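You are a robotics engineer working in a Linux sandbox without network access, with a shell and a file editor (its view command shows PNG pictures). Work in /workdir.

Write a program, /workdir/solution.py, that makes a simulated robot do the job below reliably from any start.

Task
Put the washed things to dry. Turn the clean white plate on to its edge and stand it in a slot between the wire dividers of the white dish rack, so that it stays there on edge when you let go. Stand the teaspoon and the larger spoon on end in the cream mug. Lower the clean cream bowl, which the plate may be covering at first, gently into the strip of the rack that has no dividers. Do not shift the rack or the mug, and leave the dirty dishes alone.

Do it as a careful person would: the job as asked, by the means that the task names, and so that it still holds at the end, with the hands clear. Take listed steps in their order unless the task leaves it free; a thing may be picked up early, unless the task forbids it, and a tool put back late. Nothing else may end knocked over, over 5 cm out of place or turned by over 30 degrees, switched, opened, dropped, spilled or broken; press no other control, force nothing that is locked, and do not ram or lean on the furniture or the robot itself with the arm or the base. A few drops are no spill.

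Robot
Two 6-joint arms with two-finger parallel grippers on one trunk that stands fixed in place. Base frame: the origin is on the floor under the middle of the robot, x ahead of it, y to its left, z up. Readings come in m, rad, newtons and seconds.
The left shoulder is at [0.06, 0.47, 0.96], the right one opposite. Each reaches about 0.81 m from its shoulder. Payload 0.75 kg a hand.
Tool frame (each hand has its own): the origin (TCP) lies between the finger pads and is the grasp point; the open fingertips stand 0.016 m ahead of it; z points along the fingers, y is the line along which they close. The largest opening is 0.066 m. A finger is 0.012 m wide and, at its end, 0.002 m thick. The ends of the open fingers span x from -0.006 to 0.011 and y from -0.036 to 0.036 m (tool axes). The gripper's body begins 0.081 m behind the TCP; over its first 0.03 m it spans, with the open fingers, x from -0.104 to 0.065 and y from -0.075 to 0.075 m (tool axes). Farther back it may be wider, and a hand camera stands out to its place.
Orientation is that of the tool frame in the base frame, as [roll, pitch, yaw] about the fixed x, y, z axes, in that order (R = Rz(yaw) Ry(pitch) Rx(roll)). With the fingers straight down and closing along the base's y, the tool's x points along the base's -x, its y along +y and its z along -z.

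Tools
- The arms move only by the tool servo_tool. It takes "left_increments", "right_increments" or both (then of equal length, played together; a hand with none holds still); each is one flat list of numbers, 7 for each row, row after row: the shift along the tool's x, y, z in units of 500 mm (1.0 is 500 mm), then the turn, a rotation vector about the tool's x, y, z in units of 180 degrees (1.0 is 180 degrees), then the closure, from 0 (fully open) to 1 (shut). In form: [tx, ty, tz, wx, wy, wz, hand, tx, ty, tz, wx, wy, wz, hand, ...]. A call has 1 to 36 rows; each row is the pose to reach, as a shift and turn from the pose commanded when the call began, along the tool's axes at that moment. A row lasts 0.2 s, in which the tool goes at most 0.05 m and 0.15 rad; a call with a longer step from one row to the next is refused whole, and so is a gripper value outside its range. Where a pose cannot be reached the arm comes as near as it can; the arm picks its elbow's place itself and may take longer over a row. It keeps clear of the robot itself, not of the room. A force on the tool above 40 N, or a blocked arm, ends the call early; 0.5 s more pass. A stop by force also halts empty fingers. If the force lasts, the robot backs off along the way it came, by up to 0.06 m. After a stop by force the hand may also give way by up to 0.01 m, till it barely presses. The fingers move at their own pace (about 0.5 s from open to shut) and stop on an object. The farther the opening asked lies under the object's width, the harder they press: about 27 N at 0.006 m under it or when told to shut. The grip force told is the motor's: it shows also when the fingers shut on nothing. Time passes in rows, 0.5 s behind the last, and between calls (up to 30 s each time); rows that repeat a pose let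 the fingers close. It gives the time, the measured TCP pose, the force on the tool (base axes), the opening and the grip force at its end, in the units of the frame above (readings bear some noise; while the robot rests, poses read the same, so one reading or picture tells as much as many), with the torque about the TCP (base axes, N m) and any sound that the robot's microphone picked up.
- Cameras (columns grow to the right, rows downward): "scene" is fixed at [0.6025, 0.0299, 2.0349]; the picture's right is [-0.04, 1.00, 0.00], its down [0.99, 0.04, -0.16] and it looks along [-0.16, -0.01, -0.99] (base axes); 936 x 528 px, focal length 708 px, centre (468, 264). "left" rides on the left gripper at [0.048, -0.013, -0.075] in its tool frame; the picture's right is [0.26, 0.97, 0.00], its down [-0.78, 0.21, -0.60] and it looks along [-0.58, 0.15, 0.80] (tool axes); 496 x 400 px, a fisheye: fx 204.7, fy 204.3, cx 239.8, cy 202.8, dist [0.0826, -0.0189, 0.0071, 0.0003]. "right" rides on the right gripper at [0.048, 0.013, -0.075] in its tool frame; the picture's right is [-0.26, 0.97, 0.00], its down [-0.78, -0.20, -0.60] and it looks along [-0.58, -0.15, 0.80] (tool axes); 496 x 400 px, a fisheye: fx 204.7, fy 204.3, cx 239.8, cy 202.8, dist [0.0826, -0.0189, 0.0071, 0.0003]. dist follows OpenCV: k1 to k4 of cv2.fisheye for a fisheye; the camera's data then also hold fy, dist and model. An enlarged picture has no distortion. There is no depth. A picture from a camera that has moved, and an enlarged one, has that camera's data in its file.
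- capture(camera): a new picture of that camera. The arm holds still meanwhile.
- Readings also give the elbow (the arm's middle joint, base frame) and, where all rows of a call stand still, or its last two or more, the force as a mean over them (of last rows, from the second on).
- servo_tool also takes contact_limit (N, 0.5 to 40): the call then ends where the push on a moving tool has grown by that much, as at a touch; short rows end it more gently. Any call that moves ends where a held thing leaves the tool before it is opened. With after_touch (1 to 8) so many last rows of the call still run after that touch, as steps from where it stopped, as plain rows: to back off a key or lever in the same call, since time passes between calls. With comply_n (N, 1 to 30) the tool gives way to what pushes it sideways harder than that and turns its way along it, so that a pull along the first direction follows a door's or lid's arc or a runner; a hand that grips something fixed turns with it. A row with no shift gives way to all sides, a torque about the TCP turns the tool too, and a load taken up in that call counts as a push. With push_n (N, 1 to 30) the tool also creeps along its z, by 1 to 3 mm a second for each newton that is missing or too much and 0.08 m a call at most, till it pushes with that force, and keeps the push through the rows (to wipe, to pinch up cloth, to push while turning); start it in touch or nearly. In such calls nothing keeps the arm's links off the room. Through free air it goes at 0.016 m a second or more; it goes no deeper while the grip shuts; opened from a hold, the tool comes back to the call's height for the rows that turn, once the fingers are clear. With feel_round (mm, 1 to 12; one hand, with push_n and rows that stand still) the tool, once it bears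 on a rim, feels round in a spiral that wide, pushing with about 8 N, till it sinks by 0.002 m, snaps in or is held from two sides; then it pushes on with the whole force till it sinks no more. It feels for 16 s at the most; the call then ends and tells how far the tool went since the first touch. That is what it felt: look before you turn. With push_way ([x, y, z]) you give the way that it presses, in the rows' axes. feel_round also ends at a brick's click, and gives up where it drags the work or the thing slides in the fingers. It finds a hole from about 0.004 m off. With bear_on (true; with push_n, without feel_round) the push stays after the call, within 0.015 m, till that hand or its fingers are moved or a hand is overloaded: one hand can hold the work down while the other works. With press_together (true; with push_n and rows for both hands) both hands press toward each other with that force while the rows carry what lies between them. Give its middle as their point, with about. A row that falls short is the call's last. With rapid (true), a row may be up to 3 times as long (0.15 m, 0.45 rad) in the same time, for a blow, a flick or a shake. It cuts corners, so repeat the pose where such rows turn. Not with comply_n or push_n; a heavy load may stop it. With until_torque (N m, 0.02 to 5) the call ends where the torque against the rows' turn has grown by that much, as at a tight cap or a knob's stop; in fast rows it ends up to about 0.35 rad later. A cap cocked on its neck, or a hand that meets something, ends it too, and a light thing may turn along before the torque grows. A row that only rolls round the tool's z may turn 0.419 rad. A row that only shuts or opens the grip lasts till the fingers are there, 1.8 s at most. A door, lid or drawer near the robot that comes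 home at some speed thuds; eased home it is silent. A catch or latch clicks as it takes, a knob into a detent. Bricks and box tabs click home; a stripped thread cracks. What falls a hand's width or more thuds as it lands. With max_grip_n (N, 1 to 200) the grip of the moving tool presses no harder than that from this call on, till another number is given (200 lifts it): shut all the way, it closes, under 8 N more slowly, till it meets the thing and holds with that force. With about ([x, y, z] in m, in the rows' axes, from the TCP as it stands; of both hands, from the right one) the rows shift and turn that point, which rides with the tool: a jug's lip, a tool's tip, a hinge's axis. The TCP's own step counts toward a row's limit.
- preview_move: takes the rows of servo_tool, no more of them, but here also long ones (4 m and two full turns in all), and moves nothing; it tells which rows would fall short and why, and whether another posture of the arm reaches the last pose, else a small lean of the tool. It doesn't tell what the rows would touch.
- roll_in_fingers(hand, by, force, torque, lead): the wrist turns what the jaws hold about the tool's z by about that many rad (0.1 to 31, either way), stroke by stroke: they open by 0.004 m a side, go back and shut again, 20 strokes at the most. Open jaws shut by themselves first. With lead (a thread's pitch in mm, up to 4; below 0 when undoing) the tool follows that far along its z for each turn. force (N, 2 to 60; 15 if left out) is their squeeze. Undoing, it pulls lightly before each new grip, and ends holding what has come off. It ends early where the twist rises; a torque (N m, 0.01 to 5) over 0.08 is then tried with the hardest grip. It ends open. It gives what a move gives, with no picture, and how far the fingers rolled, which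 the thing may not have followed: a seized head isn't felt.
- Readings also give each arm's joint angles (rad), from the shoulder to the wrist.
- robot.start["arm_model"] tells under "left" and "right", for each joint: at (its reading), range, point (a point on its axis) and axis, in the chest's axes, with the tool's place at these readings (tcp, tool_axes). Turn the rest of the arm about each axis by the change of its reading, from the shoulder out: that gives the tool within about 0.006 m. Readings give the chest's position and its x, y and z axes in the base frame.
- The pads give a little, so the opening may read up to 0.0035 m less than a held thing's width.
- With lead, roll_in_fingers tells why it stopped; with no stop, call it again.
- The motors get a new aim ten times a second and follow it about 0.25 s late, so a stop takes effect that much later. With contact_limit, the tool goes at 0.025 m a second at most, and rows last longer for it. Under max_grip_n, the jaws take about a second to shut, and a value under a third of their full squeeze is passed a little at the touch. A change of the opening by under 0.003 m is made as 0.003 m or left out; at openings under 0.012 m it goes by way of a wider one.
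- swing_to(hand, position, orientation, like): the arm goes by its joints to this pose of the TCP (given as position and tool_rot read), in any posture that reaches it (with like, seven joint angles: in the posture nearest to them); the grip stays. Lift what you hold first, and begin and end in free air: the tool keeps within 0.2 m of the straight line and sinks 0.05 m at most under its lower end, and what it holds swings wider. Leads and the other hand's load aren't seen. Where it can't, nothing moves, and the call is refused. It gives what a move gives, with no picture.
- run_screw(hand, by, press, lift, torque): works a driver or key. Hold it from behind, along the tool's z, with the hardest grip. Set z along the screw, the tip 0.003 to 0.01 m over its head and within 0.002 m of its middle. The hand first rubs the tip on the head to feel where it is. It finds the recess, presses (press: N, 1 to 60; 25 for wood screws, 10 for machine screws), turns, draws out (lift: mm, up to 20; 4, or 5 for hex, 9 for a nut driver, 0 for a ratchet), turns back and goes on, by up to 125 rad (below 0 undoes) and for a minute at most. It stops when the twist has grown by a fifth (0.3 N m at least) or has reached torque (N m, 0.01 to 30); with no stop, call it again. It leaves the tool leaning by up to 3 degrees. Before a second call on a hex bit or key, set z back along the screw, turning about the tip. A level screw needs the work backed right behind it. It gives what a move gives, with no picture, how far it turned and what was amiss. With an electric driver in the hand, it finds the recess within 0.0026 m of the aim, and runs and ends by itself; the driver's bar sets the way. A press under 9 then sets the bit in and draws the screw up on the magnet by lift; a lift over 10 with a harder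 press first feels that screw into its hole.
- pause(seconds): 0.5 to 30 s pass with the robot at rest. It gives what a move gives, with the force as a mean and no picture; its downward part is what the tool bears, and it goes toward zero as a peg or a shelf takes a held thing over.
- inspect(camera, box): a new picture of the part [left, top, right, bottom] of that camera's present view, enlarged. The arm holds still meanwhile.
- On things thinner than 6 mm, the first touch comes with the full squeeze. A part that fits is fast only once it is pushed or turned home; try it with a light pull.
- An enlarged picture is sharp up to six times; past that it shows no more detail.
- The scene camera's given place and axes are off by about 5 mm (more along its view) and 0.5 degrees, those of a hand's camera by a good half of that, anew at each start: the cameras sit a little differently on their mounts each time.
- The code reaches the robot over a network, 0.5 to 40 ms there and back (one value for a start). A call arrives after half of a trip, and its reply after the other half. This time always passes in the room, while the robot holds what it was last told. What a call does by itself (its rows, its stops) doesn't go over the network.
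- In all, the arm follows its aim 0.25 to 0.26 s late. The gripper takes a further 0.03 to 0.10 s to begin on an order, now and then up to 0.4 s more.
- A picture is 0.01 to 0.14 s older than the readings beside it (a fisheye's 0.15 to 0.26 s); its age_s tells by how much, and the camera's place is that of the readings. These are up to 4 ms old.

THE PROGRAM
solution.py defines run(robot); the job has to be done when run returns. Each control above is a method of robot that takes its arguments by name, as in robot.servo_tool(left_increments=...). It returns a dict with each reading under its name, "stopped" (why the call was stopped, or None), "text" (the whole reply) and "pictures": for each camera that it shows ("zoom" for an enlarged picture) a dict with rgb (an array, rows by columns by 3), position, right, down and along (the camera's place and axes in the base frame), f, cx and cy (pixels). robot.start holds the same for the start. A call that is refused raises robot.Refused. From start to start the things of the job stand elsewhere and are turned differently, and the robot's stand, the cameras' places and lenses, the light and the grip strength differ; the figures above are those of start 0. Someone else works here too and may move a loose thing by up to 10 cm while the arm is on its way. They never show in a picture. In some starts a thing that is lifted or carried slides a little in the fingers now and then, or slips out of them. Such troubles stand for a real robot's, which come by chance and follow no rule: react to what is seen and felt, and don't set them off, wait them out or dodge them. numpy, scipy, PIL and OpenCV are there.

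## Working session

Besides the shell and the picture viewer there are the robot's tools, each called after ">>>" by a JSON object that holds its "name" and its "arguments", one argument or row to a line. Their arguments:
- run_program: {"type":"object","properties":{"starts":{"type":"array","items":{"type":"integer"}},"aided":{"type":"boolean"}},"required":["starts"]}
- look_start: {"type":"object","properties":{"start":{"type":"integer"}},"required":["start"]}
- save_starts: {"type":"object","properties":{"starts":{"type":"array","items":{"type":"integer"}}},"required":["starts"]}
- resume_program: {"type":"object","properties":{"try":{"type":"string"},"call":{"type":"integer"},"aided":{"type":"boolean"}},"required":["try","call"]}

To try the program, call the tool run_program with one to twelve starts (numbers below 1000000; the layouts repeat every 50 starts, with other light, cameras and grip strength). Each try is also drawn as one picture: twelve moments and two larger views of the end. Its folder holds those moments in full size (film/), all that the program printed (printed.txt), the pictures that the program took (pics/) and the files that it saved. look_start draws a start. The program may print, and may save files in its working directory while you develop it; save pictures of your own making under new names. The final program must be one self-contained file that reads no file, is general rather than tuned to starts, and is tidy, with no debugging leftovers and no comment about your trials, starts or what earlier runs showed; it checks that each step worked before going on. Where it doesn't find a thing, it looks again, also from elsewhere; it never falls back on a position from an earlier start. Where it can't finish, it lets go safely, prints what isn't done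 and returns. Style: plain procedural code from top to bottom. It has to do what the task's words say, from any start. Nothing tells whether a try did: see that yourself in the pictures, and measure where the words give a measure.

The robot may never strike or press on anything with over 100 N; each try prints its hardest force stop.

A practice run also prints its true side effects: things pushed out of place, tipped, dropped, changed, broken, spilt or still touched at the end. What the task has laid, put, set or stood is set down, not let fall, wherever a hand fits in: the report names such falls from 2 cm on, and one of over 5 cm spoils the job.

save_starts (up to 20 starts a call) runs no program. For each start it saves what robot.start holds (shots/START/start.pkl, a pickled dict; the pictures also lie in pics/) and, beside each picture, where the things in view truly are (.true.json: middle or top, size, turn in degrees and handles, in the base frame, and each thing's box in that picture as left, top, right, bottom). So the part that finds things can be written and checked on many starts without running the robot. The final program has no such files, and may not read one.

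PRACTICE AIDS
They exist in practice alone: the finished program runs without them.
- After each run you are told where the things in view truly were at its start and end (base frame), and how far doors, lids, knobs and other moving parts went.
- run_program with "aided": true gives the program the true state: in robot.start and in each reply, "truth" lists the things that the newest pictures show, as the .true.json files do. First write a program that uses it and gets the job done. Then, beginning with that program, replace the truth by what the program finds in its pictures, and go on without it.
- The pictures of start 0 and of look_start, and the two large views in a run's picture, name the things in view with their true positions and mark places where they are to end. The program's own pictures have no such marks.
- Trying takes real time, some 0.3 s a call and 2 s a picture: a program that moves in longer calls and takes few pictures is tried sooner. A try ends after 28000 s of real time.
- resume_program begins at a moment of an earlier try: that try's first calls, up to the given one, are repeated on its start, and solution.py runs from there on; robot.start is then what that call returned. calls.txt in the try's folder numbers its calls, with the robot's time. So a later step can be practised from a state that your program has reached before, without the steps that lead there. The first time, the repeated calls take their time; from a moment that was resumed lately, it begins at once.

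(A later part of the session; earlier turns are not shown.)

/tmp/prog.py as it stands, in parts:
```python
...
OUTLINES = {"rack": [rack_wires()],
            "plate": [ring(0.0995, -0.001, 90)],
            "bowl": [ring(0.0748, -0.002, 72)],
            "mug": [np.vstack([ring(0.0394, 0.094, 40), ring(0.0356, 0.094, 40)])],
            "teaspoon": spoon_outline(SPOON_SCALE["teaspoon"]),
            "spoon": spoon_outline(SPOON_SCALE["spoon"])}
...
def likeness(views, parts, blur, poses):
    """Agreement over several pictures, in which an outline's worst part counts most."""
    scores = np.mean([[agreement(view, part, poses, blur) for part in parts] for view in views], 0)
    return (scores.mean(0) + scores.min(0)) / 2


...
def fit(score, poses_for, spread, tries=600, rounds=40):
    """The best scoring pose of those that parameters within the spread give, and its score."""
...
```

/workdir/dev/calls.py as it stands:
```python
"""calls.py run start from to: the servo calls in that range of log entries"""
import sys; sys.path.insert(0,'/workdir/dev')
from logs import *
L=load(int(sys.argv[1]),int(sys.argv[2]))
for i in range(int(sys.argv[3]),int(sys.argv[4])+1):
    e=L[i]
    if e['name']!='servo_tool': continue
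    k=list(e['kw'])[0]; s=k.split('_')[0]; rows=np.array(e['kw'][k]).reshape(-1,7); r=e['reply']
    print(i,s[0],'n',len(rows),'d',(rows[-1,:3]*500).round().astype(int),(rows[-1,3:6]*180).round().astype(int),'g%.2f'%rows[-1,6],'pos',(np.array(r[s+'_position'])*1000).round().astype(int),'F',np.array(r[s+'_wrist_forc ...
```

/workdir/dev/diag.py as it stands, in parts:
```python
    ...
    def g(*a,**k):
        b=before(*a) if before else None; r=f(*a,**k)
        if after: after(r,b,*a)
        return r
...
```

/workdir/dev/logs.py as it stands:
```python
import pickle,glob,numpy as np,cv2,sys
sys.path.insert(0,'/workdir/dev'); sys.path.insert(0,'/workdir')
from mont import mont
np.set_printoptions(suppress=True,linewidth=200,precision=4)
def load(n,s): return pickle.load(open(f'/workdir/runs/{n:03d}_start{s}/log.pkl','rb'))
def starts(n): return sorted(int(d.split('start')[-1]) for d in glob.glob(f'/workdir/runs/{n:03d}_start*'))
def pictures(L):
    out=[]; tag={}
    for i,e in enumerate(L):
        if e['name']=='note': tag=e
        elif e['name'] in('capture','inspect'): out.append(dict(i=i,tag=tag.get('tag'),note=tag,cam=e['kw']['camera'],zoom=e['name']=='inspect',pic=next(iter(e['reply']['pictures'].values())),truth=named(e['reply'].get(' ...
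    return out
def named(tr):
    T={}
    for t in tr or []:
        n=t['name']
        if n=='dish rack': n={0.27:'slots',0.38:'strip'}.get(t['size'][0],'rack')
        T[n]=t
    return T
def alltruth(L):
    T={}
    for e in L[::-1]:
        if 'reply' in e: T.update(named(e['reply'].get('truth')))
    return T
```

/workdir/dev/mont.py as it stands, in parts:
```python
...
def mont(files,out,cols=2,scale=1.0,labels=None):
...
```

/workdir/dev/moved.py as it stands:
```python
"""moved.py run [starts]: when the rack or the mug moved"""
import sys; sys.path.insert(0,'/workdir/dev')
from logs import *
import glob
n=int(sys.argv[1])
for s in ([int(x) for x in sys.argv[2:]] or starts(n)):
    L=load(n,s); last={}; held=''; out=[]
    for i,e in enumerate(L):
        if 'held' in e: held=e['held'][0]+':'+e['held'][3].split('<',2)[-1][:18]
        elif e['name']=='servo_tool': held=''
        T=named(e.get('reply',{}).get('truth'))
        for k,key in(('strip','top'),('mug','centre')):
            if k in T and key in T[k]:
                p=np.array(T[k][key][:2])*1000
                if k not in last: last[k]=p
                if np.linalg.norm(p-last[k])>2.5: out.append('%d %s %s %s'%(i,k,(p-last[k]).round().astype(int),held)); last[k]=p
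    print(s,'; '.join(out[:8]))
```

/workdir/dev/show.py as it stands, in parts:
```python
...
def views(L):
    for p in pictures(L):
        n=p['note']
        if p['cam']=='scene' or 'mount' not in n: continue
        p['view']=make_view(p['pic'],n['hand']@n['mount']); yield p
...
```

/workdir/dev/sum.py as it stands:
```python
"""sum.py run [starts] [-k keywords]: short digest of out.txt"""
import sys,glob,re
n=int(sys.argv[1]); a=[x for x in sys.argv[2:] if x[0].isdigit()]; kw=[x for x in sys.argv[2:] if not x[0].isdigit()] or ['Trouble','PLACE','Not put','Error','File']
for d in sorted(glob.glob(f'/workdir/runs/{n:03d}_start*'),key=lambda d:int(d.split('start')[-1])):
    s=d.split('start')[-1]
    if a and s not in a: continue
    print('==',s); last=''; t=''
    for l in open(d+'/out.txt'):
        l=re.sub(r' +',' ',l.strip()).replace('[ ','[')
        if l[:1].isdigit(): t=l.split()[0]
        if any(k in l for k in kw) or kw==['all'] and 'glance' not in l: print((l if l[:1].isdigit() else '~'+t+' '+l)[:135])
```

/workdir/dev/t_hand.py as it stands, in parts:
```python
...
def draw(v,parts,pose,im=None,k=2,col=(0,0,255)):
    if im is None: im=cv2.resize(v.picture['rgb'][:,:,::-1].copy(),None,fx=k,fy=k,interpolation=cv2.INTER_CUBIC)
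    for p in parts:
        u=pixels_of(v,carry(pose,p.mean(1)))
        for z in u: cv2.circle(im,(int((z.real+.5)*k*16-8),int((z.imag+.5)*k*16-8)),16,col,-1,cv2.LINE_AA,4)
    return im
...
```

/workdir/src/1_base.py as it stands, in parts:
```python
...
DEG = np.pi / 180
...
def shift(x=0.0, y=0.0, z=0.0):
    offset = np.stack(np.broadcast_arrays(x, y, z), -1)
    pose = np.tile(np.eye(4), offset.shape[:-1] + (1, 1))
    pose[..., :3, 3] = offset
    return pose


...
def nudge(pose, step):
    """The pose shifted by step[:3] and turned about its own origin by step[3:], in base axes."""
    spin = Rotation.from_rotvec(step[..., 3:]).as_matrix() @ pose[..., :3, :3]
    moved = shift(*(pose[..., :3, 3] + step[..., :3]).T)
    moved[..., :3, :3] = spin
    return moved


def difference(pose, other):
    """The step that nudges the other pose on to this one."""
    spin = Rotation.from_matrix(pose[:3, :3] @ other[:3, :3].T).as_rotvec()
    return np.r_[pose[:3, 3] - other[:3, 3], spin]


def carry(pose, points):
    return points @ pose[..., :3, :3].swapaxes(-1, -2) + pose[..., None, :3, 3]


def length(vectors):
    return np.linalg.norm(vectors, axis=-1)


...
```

```bash
cd /workdir
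python3 dev/sum.py 22 111 5 6 7 | cut -c1-120; python3 dev/sum.py 22 25 3 8 10 Trouble NOT; python3 dev/moved.py 22; python3 dev/t_clear.py 22
```

```text
== 5
~100 Trouble: the plate did not go right down
~140 Trouble: the plate did not go right down
~184 Trouble: the plate did not go right down
~230 Trouble: the plate did not go right down
~272 Trouble: the plate did not go right down
~314 Trouble: the plate did not go right down
~357 Trouble: the plate is not to be seen
~399 Trouble: the plate is not to be seen
~447 Trouble: the fingers did not get the teaspoon
583 IN PLACE teaspoon 0.42 err [-19 -27 -3] true [0.481, -0.234, 0.968] 62
697 IN PLACE spoon 0.57 err [-18 -52 8] true [0.499, -0.23, 0.986] 63
~702 Trouble: the left arm stopped in row 2 (left hand): the force on the tool passed its limit at 60 N (the readings ar
854 IN PLACE bowl 0.50 err [-1 4 5] true [0.322, -0.071, 0.958] 0
~854 Not put to dry: plate
== 6
~59 Trouble: the left arm found no clear route
122 IN PLACE plate 0.38 err [0 2 -1] true [0.387, -0.032, 1.023] 90
~199 Trouble: there is no room to put the teaspoon in
~205 Trouble: there is no room to put the teaspoon in
~209 Trouble: there is no room to put the teaspoon in
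~213 Trouble: there is no room to put the teaspoon in
~217 Trouble: there is no room to put the teaspoon in
~221 Trouble: there is no room to put the teaspoon in
~225 Trouble: there is no room to put the teaspoon in
~229 Trouble: there is no room to put the teaspoon in
~332 Trouble: there is no room to put the spoon in
~337 Trouble: there is no room to put the spoon in
~341 Trouble: there is no room to put the spoon in
~345 Trouble: there is no room to put the spoon in
~349 Trouble: there is no room to put the spoon in
~353 Trouble: there is no room to put the spoon in
~357 Trouble: there is no room to put the spoon in
~361 Trouble: there is no room to put the spoon in
532 IN PLACE bowl 0.47 err [2 3 3] true [0.521, 0.131, 0.958] 0
~532 Not put to dry: teaspoon, spoon
== 7
125 IN PLACE plate 0.35 err [-1 3 -2] true [0.45, 0.167, 1.02] 81
257 IN PLACE teaspoon 0.44 err [-2 -3 -3] true [0.477, -0.371, 0.971] 68
373 IN PLACE spoon 0.60 err [-2 -2 -4] true [0.491, -0.408, 0.986] 61
501 IN PLACE bowl 0.55 err [1 4 -2] true [0.324, -0.07, 0.958] 0
== 111
112 NOT IN PLACE plate 0.59 err [-34 -5 -14] true [0.264, 0.087, 1.002] 84
~153 Trouble: the plate is not to be seen
~193 Trouble: the plate is not to be seen
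~215 Trouble: the plate is not where it was
~256 Trouble: the plate is not to be seen
~296 Trouble: the plate is not to be seen
~336 Trouble: the plate is not to be seen
~376 Trouble: the plate is not to be seen
506 IN PLACE teaspoon 0.61 err [-21 -40 1] true [0.512, -0.32, 0.971] 68
623 IN PLACE spoon 0.56 err [-24 -49 5] true [0.506, -0.315, 0.983] 55
~624 Trouble: there is no room to take the bowl
~693 Trouble: the rack was not seen in its place
~706 Trouble: the rack was not seen in its place
~721 Trouble: the rack was not seen in its place
~736 Trouble: the rack was not seen in its place
~751 Trouble: the rack was not seen in its place
~766 Trouble: the rack was not seen in its place
~781 Trouble: the rack was not seen in its place
~781 Not put to dry: plate, bowl
== 3
== 8
~59 Trouble: the left arm found no clear route
~275 Trouble: the spoon has been moved
== 10
~394 Trouble: the bowl has been moved
== 25
~483 Trouble: the bowl has been moved
3 
5 315 strip [ 0 -3] 
6 
7 
8 
10 
25 
111 
3 
5 
6 
7 
8 
10 
25 
111 
```

```bash
cd /workdir && python3 dev/sum.py 22 5 all | head -22 | cut -c1-110; python3 dev/insert.py 22 plate "[5]" | awk '$2<102 && NR%3==0' | cut -c1-90;  python3 dev/calls.py 22 5 92 101 | cut -c1-100
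```

```text
== 5
3 rack 0.64 [0.4 0.051 0.9 ] [0. 0.]
30 recognise plate 3 best 0.73 other 0.26 [0.456 0.431 0.982] tilt 0 err [-2 0 0]
30 recognise bowl 3 best 0.00 other 0.25 NONE askew 0.19
30 choose 0.003 [0.46 0.34 0.17 0. 0.89 6.67 0.78 0.05 0. -0.94]
36 sight plate 0.75 True [-1. 0. -5.] 0deg err [-3 0 -5]
40 sight plate 0.68 True [4. 3. -3.] 0deg err [1 2 -8]
49 short pick [1. -0. -1.] w 0.036
59 choose 0.001 [7.38 0.78 0.05 0. -0.71]
72 grip plate 0.37 [0. -0. 6.] [0. -2. -0.] err [-3 -10 -2]
100 short put [-0. 1. -26.] w 0.004
~100 Trouble: the plate did not go right down
102 choose 0.001 [7.25 0.82 0.05 0. -0.76]
114 grip plate 0.38 [0. -0. -1.] [0. -5. -0.] err [-3 -13 -3]
140 short put [0. 1. -28.] w 0.0028
~140 Trouble: the plate did not go right down
142 choose 0.000 [6.78 0.81 0. 0. -0.72]
154 grip plate 0.41 [-0. -0. 4.] [0. -1. 0.] err [-1 -12 -5]
184 short put [-1. 0. -23.] w 0.0028
~184 Trouble: the plate did not go right down
186 choose 0.000 [7.13 0.84 0.01 0. -0.2 ]
198 grip plate 0.36 [0. -0. 1.] [0. -6. 0.] err [-1 -12 -5]
5 61 true [ 48 126 206] 83 -6.0 bel [ 41 117 206] 89 -0 F [-12  10 -15]
5 73 true [ 50 123 217] 82 -6.0 bel [ 47 113 215] 89 -1 F [ 17 -13  12]
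5 76 true [ 46 124 208] 83 -5.0 bel [ 43 114 206] 90 0 F [ 14 -13  10]
5 79 true [ 48 127 197] 82 -6.0 bel [ 45 117 195] 89 -0 F [ 15 -13  10]
5 82 true [ 47 126 189] 82 -6.0 bel [ 44 116 187] 89 0 F [ 11 -10   6]
5 85 true [ 47 129 179] 81 -7.0 bel [ 44 118 176] 88 -0 F [  9 -11   8]
5 88 true [ 46 133 164] 78 -10.0 bel [ 44 120 161] 87 -0 F [ 14 -12   8]
5 91 true [ 46 136 155] 77 -11.0 bel [ 44 121 152] 87 -0 F [ 12 -11   8]
5 94 true [ 45 136 154] 76 -12.0 bel [ 44 121 151] 87 -0 F [ 5 -6 10]
5 97 true [ 44 137 153] 77 -12.0 bel [ 43 123 149] 87 0 F [-7  8  3]
92 l n 1 d [-2 -1  3] [0 0 0] g1.00 pos [ 408  166 1150] F [ 8 -6  2] w0.0040 bend1.45 
93 l n 1 d [-2 -1  4] [ 0 -1  0] g1.00 pos [ 408  166 1150] F [  8 -10  11] w0.0040 bend1.46 
94 l n 1 d [-1 -1  4] [ 0 -1  0] g1.00 pos [ 408  166 1149] F [ 5 -6 10] w0.0040 bend1.46 
95 l n 1 d [-1 -1  3] [0 0 0] g1.00 pos [ 408  166 1149] F [ 3 -1  3] w0.0040 bend1.46 
96 l n 1 d [-1 -1  3] [1 0 0] g1.00 pos [ 407  168 1148] F [-8  8 -6] w0.0040 bend1.46 
97 l n 1 d [-1  1  4] [0 0 0] g1.00 pos [ 408  168 1148] F [-7  8  3] w0.0040 bend1.46 
98 l n 1 d [-1  1  4] [0 0 0] g1.00 pos [ 409  166 1148] F [-6  9  5] w0.0040 bend1.46 
99 l n 1 d [  5  -2 -13] [0 1 0] g1.00 pos [ 409  166 1148] F [ 4 -5 11] w0.0040 bend1.46 
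100 l n 6 d [ 34  18 -49] [-2  0 -2] g1.00 pos [ 407  166 1204] F [-12  10 -18] w0.0040 bend1.23 
101 r n 17 d [   2 -198 -104] [ 54   2 -16] g0.00 pos [ 332 -368 1221] F [10  6  9] w0.0660 bend1.29
```

```bash
cd /workdir && cat > dev/t_plate.py <<'E'
import sys; sys.path.insert(0,'/workdir/dev')
from show import *
def cases(runs):
    for r in runs:
        for s in starts(r):
            try: L=load(r,s)
            except Exception: continue
            V=list(views(L)); fix=L[-1].get('fix')
            for k,p in enumerate(V):
                n=p['note']
                if n['holds']=='plate' and p['tag'].startswith('line_up') and p['cam']=='left' and k+2<len(V) and V[k+2]['tag'].startswith('measure'):
                    h=next(e for e in L[V[k+1]['i']:] if 'held' in e); g=next((e for e in L[V[k+2]['i']:] if 'held' in e),None)
                    if g is None or 'side plate' not in p['truth'] or fix is None: continue
                    yield dict(r=r,s=s,own=p,h0=V[k+1],h1=V[k+2],hand0=n['hand'],hand1=h['held'][1],grip0=n['grip'],grip1=g['held'][2],fix=fix,truth=p['truth']['side plate'],width=h['reply']['left_gripper_width'])
if __name__=='__main__':
    ims=[];lab=[]; seen=set()
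    for c in cases([22]):
        if c['s'] in seen or c['s'] not in(5,3,111,6): continue
        seen.add(c['s']); ims.append(draw(c['own']['view'],OUTLINES['plate'],c['hand0']@c['grip1'],k=1.5)); lab.append(str(c['s']))
    mont(ims,'/workdir/view/a.png',2,1,lab)
E
python3 dev/t_plate.py
```

```text
(no output)
```

View /workdir/view/a.png

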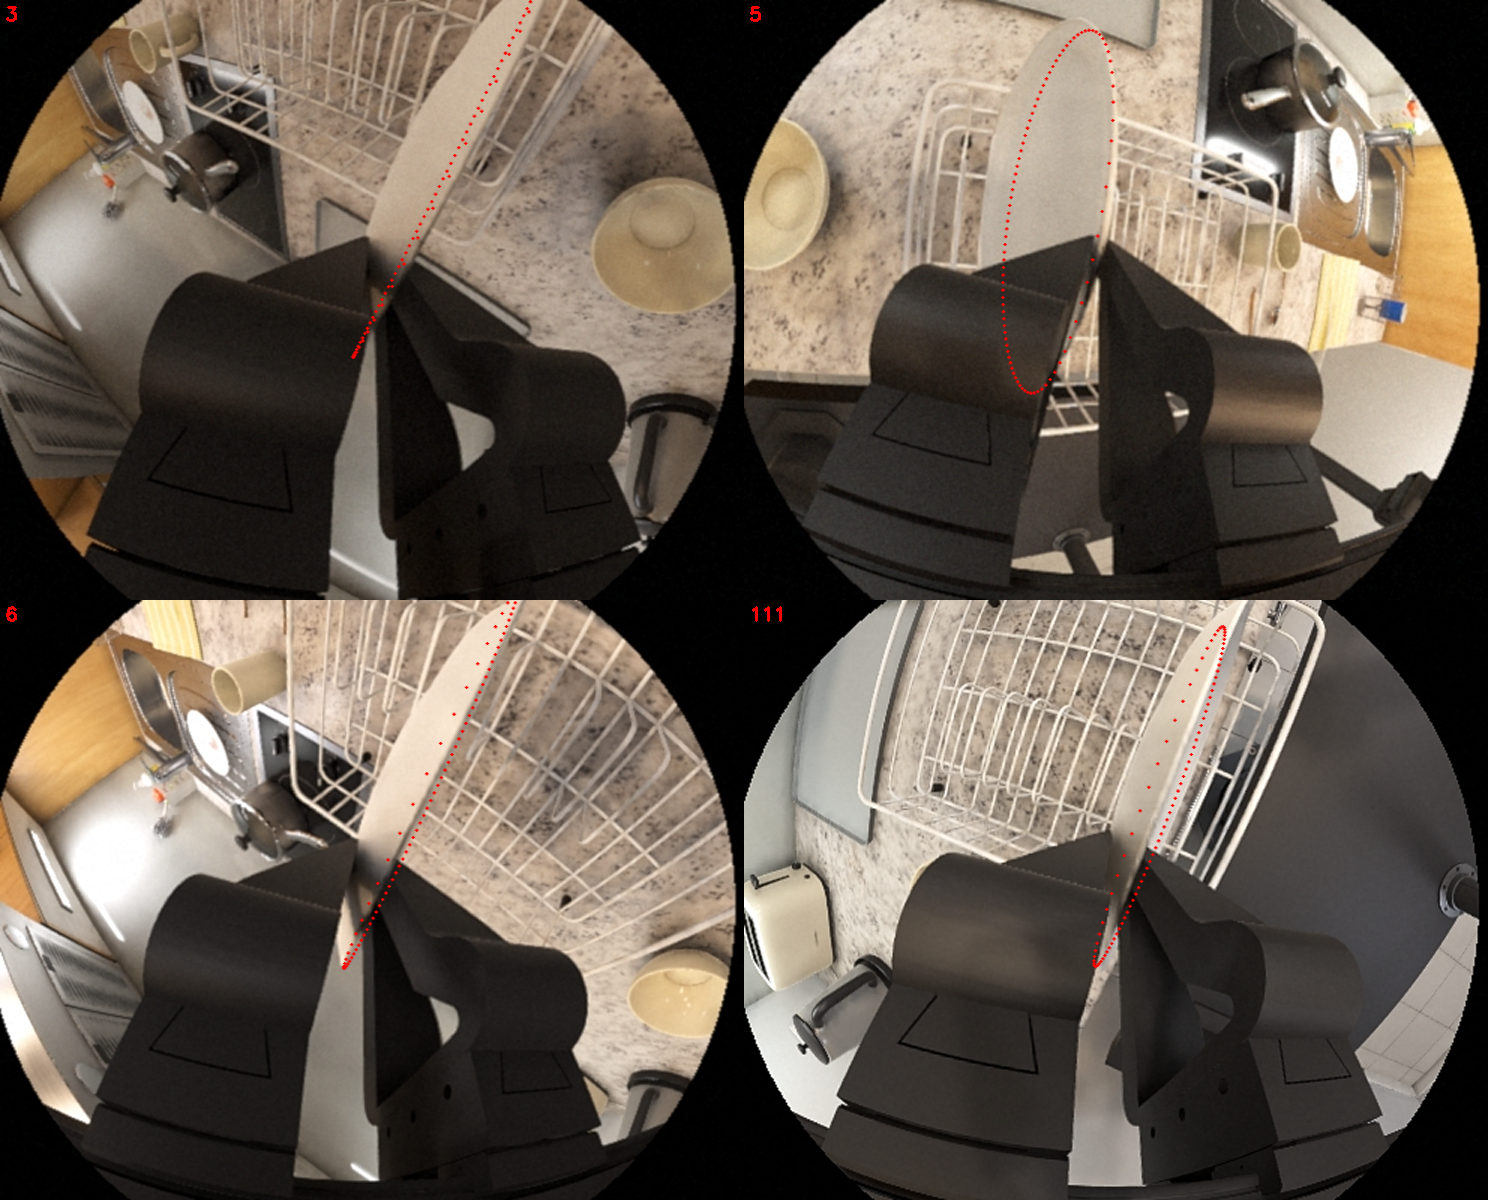

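```bash
cd /workdir && cat > dev/t_plate2.py <<'E'
import sys; sys.path.insert(0,'/workdir/dev')
from t_plate import *
seen={}
for c in cases(eval(sys.argv[1])):
    k=(c['r'],c['s']); seen[k]=seen.get(k,0)+1
    if seen[k]>(3 if c['s']==5 else 1): continue
    hand,start,g=c['hand1'],c['hand0'],c['grip0']; a,b=c['h0']['view'],c['h1']['view']
    a.image=b.image=b.image-a.image+128; a.pose=hand@np.linalg.inv(start)@a.pose
    own=c['own']['view']; own.pose=hand@c['own']['note']['mount']
    rim=OUTLINES['plate'][0]; far=rim[length(carry(g,rim[:,0]))>.11]
    def err(G):
        P=c['fix']@start@G; d=P[:3,:3].T@((P@shift(z=-.01))[:3,3]-c['truth']['centre']); return '%3.0f %3.0f'%(d[2]*1e3,length(d[:2])*1e3)
    out=[]
    for w,bl in((1,1.2),(.5,2)):
        sc=lambda P:(likeness([a,b],[rim],3,P)+w*likeness([own],[far],bl,P))/(1+w)
        P,v=fit(sc,lambda st:hand@nudge(np.eye(4),st.T)@g,[1e-4,1e-4,.012,.2,.8,.04],12000,80); G=np.linalg.inv(hand)@P
        d=difference(G@np.linalg.inv(g),np.eye(4)); out.append('%s %.2f z%3.0f r%s'%(err(G),v,d[2]*1e3,(d[3:]/DEG).round().astype(int)))
    print(c['r'],'%3d'%c['s'],'side%+d'%np.sign(g[1,3]),'old',err(c['grip1']),'|',' | '.join(out),flush=True)
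E
python3 dev/t_plate2.py "[19,20,22]"
```

```text
19   1 side+1 old  -1   5 |  -8   6 0.47 z  1 r[5 1 2] |   2   6 0.46 z  0 r[-2  0  0]
19   9 side+1 old  10   4 |   8   5 0.59 z -7 r[1 1 1] |   8   5 0.58 z -7 r[1 1 1]
19  11 side-1 old   2  21 |   2   3 0.47 z  9 r[5 5 1] |   2   4 0.48 z  8 r[5 5 1]
19  22 side+1 old   1   5 |  -2   3 0.43 z -3 r[3 5 1] |  -2   4 0.42 z -3 r[2 5 0]
20   0 side+1 old  -0   3 |  -2   3 0.58 z -7 r[1 2 1] |  -2   4 0.56 z -7 r[1 2 1]
20   2 side+1 old  -3   8 |  -4   8 0.45 z  1 r[1 9 1] |  -3   8 0.42 z  0 r[0 7 0]
20  51 side+1 old  -2   6 |   0   7 0.59 z  1 r[-2  5 -1] |  -0   7 0.58 z  1 r[-2  5 -1]
20  59 side+1 old  -3   4 |  -4   4 0.59 z -5 r[1 1 1] |  -4   4 0.59 z -4 r[1 1 1]
20  72 side+1 old   3   7 |  -2   5 0.40 z -4 r[ 3  2 -1] |   3   7 0.42 z -2 r[0 2 0]
22   3 side+1 old   1   5 |   5   4 0.57 z -4 r[-2  7  0] |   5   4 0.55 z -4 r[-2  7  0]
22   5 side-1 old -12   5 |  -1   5 0.43 z  8 r[ 7 -2  1] |  -1   4 0.46 z  7 r[ 7 -1  2]
22   5 side-1 old -15   4 |   0   4 0.46 z  2 r[ 9 -5  2] |   0   4 0.48 z  1 r[ 9 -5  2]
22   5 side-1 old -16   2 |  -3   6 0.34 z  9 r[ 9 -2  2] |  -3   3 0.39 z  6 r[8 0 2]
22   6 side+1 old   1   1 |  -1   1 0.57 z -5 r[2 2 2] |  -1   1 0.55 z -5 r[2 2 2]
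22   7 side-1 old   0   6 |   1   6 0.45 z  1 r[ 0 -7 -2] |  -0   5 0.47 z  1 r[ 0 -6 -2]
22   8 side+1 old   3   6 |   1   6 0.56 z -6 r[1 2 1] |   1   5 0.54 z -7 r[2 1 1]
22  10 side+1 old  -0   8 |   7   9 0.60 z -1 r[-5 15 -1] |   7   8 0.58 z -1 r[-5 15 -1]
22  25 side-1 old  -2   8 |  -2  10 0.44 z  4 r[ 0 -3  0] |  -0  11 0.44 z  6 r[ 1 -3  2]
22 111 side+1 old  -6  19 |  -6  10 0.47 z  4 r[ 2 -3  0] |  -6  10 0.50 z  4 r[ 2 -3 -1]
```

```bash
cd /workdir && python3 dev/sum.py 22 6 all | sed -n 8,26p | cut -c1-110; echo; python3 dev/sum.py 22 5 all | sed -n '/^697/,/^76/p' | cut -c1-110 | head -6; python3 dev/calls.py 22 5 686 706 | cut -c1-150
```

```text
49 short pick [-0. -0. -1.] w 0.0361
59 choose 0.007 [3.96 1.01 0.21 0. 0.73]
~59 Trouble: the left arm found no clear route
60 choose 0.007 [4.26 1.01 0.21 0. 0.93]
74 grip plate 0.57 [-0. -0. -5.] [0. 2. -0.] err [-1 -3 0]
102 short put [2. 2. -0.] w 0.0037
122 IN PLACE plate 0.38 err [0 2 -1] true [0.387, -0.032, 1.023] 90
142 recognise mug 3 best 0.71 other 0.33 [0.524 -0.365 0.9 ] tilt 0 err [0 -1 1]
142 recognise spoon 3 best 0.49 other 0.42 [0.364 -0.338 0.9 ] tilt 0 err [4 -2 0]
142 recognise teaspoon 3 best 0.60 other 0.47 [0.378 -0.428 0.9 ] tilt 0 err [1 -1 0]
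142 choose 0.003 [-0.03 0.06 0.07 -0. -1. 0.21 1.16 -0.07 0.01 -0.13]
146 sight teaspoon 0.49 True [-3. 1. 0.] 0deg err [-2 0 0]
150 sight teaspoon 0.43 True [-0. 1. -0.] 0deg err [-2 1 0]
167 short pick [-0. 1. -0.] w 0.022
181 sight mug 0.54 True [2. -0. 0.] 0deg err [2 -1 1]
181 choose 0.002 [0.21 1.23 -0.06 0.01 1. ]
197 grip teaspoon 0.31 [18. 1. 6.] [3. -40. -5.] err [-5 -8 19]
199 choose 0.142 [0.59 0.49 -0.26 0.03 0.72]
~199 Trouble: there is no room to put the teaspoon in

697 IN PLACE spoon 0.57 err [-18 -52 8] true [0.499, -0.23, 0.986] 63
698 choose 0.080 [1.07 0.3 -0.3 0. -0.94 -0.47 -2.67 0. 0. -0.51]
702 sight bowl 0.51 True [5. 5. -5.] 0deg err [5 1 -4]
~702 Trouble: the left arm stopped in row 2 (left hand): the force on the tool passed its limit at 60 N (the r
724 recognise plate 3 best 0.35 other 0.48 [0.486 0.444 0.932] tilt 27 err [55 209 -95] askew 0.37
724 recognise bowl 3 best 0.00 other 0.70 NONE askew 0.58
686 r n 18 d [  67   14 -100] [ 13 -18 -82] g0.59 pos [ 471 -342 1192] F [ -8   1 -10] w0.0272 bend1.21 
687 r n 7 d [ -4  -2 -47] [  8  -5 -23] g0.59 pos [ 462 -374 1230] F [-15   1 -16] w0.0272 bend1.02 
688 l n 8 d [34 52 81] [-2  1  2] g0.45 pos [ 410   96 1233] F [ 8 -4  8] w0.0360 bend1.30 
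697 r n 15 d [132   1 -37] [28  3 -8] g0.59 pos [ 331 -369 1226] F [13  5 13] w0.0272 bend1.26 
698 l n 18 d [ -71  178 -110] [-52  11  28] g0.00 pos [ 447  294 1141] F [ 2 -2 -5] w0.0660 bend1.20 
699 l n 9 d [39 18 91] [-17  28  16] g0.00 pos [ 435  335 1095] F [-11  18  26] w0.0628 bend1.18 
702 l n 3 d [0 0 0] [0 0 0] g0.45 pos [ 434  328 1085] F [ 0  5 31] w0.0332 bend1.18 
703 l n 6 d [-14 -13  99] [0 4 3] g0.45 pos [ 434  330 1086] F [-15  10  -9] w0.0356 bend1.20 stopped in row 2 (left hand): the force on the tool pass
704 l n 3 d [0 0 0] [0 0 0] g0.45 pos [ 434  330 1087] F [-15   9 -10] w0.0360 bend1.19 
705 l n 1 d [ 1  7 -5] [ 0 -1 -2] g0.45 pos [ 434  332 1087] F [-7  3 -8] w0.0360 bend1.19 
706 r n 2 d [0 0 0] [0 0 0] g0.59 pos [ 329 -369 1226] F [-2 -2 -3] w0.0272 bend1.26 
```

```bash
cd /workdir && python3 dev/sum.py 22 6 grip short; python3 dev/show.py 22 6 measure_grip >/dev/null; python3 - <<'E'
import sys; sys.path.insert(0,'/workdir/dev')
from show import *
L=load(22,6); print([(p['i'],p['cam']) for p in views(L) if p['tag'].startswith('measure')])
for i in (172,176,188,196,198,320,329,331):
    e=L[i]; T=named(e.get('reply',{}).get('truth')); print(i,e['name'],[(k,T[k]['centre'],T[k]['tilt'],T[k]['yaw']) for k in T if 'spoon' in k],e.get('reply',{}).get('right_gripper_width'))
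E
```

```text
== 6
49 short pick [-0. -0. -1.] w 0.0361
74 grip plate 0.57 [-0. -0. -5.] [0. 2. -0.] err [-1 -3 0]
102 short put [2. 2. -0.] w 0.0037
167 short pick [-0. 1. -0.] w 0.022
197 grip teaspoon 0.31 [18. 1. 6.] [3. -40. -5.] err [-5 -8 19]
300 short pick [0. -0. -0.] w 0.0264
330 grip spoon 0.50 [-11. -3. -5.] [-0. -40. 1.] err [-14 -22 -3]
440 short pick [0. -0. 1.] w 0.0359
465 grip bowl 0.52 [5. -1. -3.] [-1. 2. 0.] err [-3 -4 3]
511 short put [-0. 2. 1.] w 0.0101
[(70, 'right'), (73, 'right'), (191, 'left'), (194, 'left'), (196, 'right'), (324, 'left'), (327, 'left'), (329, 'right'), (459, 'right'), (462, 'right'), (464, 'left')]
172 servo_tool [('teaspoon', [0.374, -0.436, 0.932], 1, 173.0), ('spoon', [0.359, -0.345, 0.909], 0, -180.0)] 0.007
176 servo_tool [('teaspoon', [0.446, -0.384, 1.053], 13, 96.0), ('spoon', [0.359, -0.345, 0.909], 0, -180.0)] 0.007
188 note [] None
196 inspect [('teaspoon', [0.535, -0.365, 1.113], 80, -125.0), ('spoon', [0.359, -0.345, 0.909], 0, -180.0)] None
198 servo_tool [('teaspoon', [0.535, -0.365, 1.115], 80, -124.0), ('spoon', [0.359, -0.345, 0.909], 0, -180.0)] 0.007
320 capture [('teaspoon', [0.368, -0.436, 0.907], 0, 168.0), ('spoon', [0.516, -0.345, 1.112], 74, -64.0)] None
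329 inspect [('teaspoon', [0.368, -0.436, 0.907], 0, 168.0), ('spoon', [0.519, -0.346, 1.132], 74, -67.0)] None
331 servo_tool [('teaspoon', [0.368, -0.436, 0.907], 0, 168.0), ('spoon', [0.519, -0.346, 1.134], 74, -66.0)] 0.0088
```

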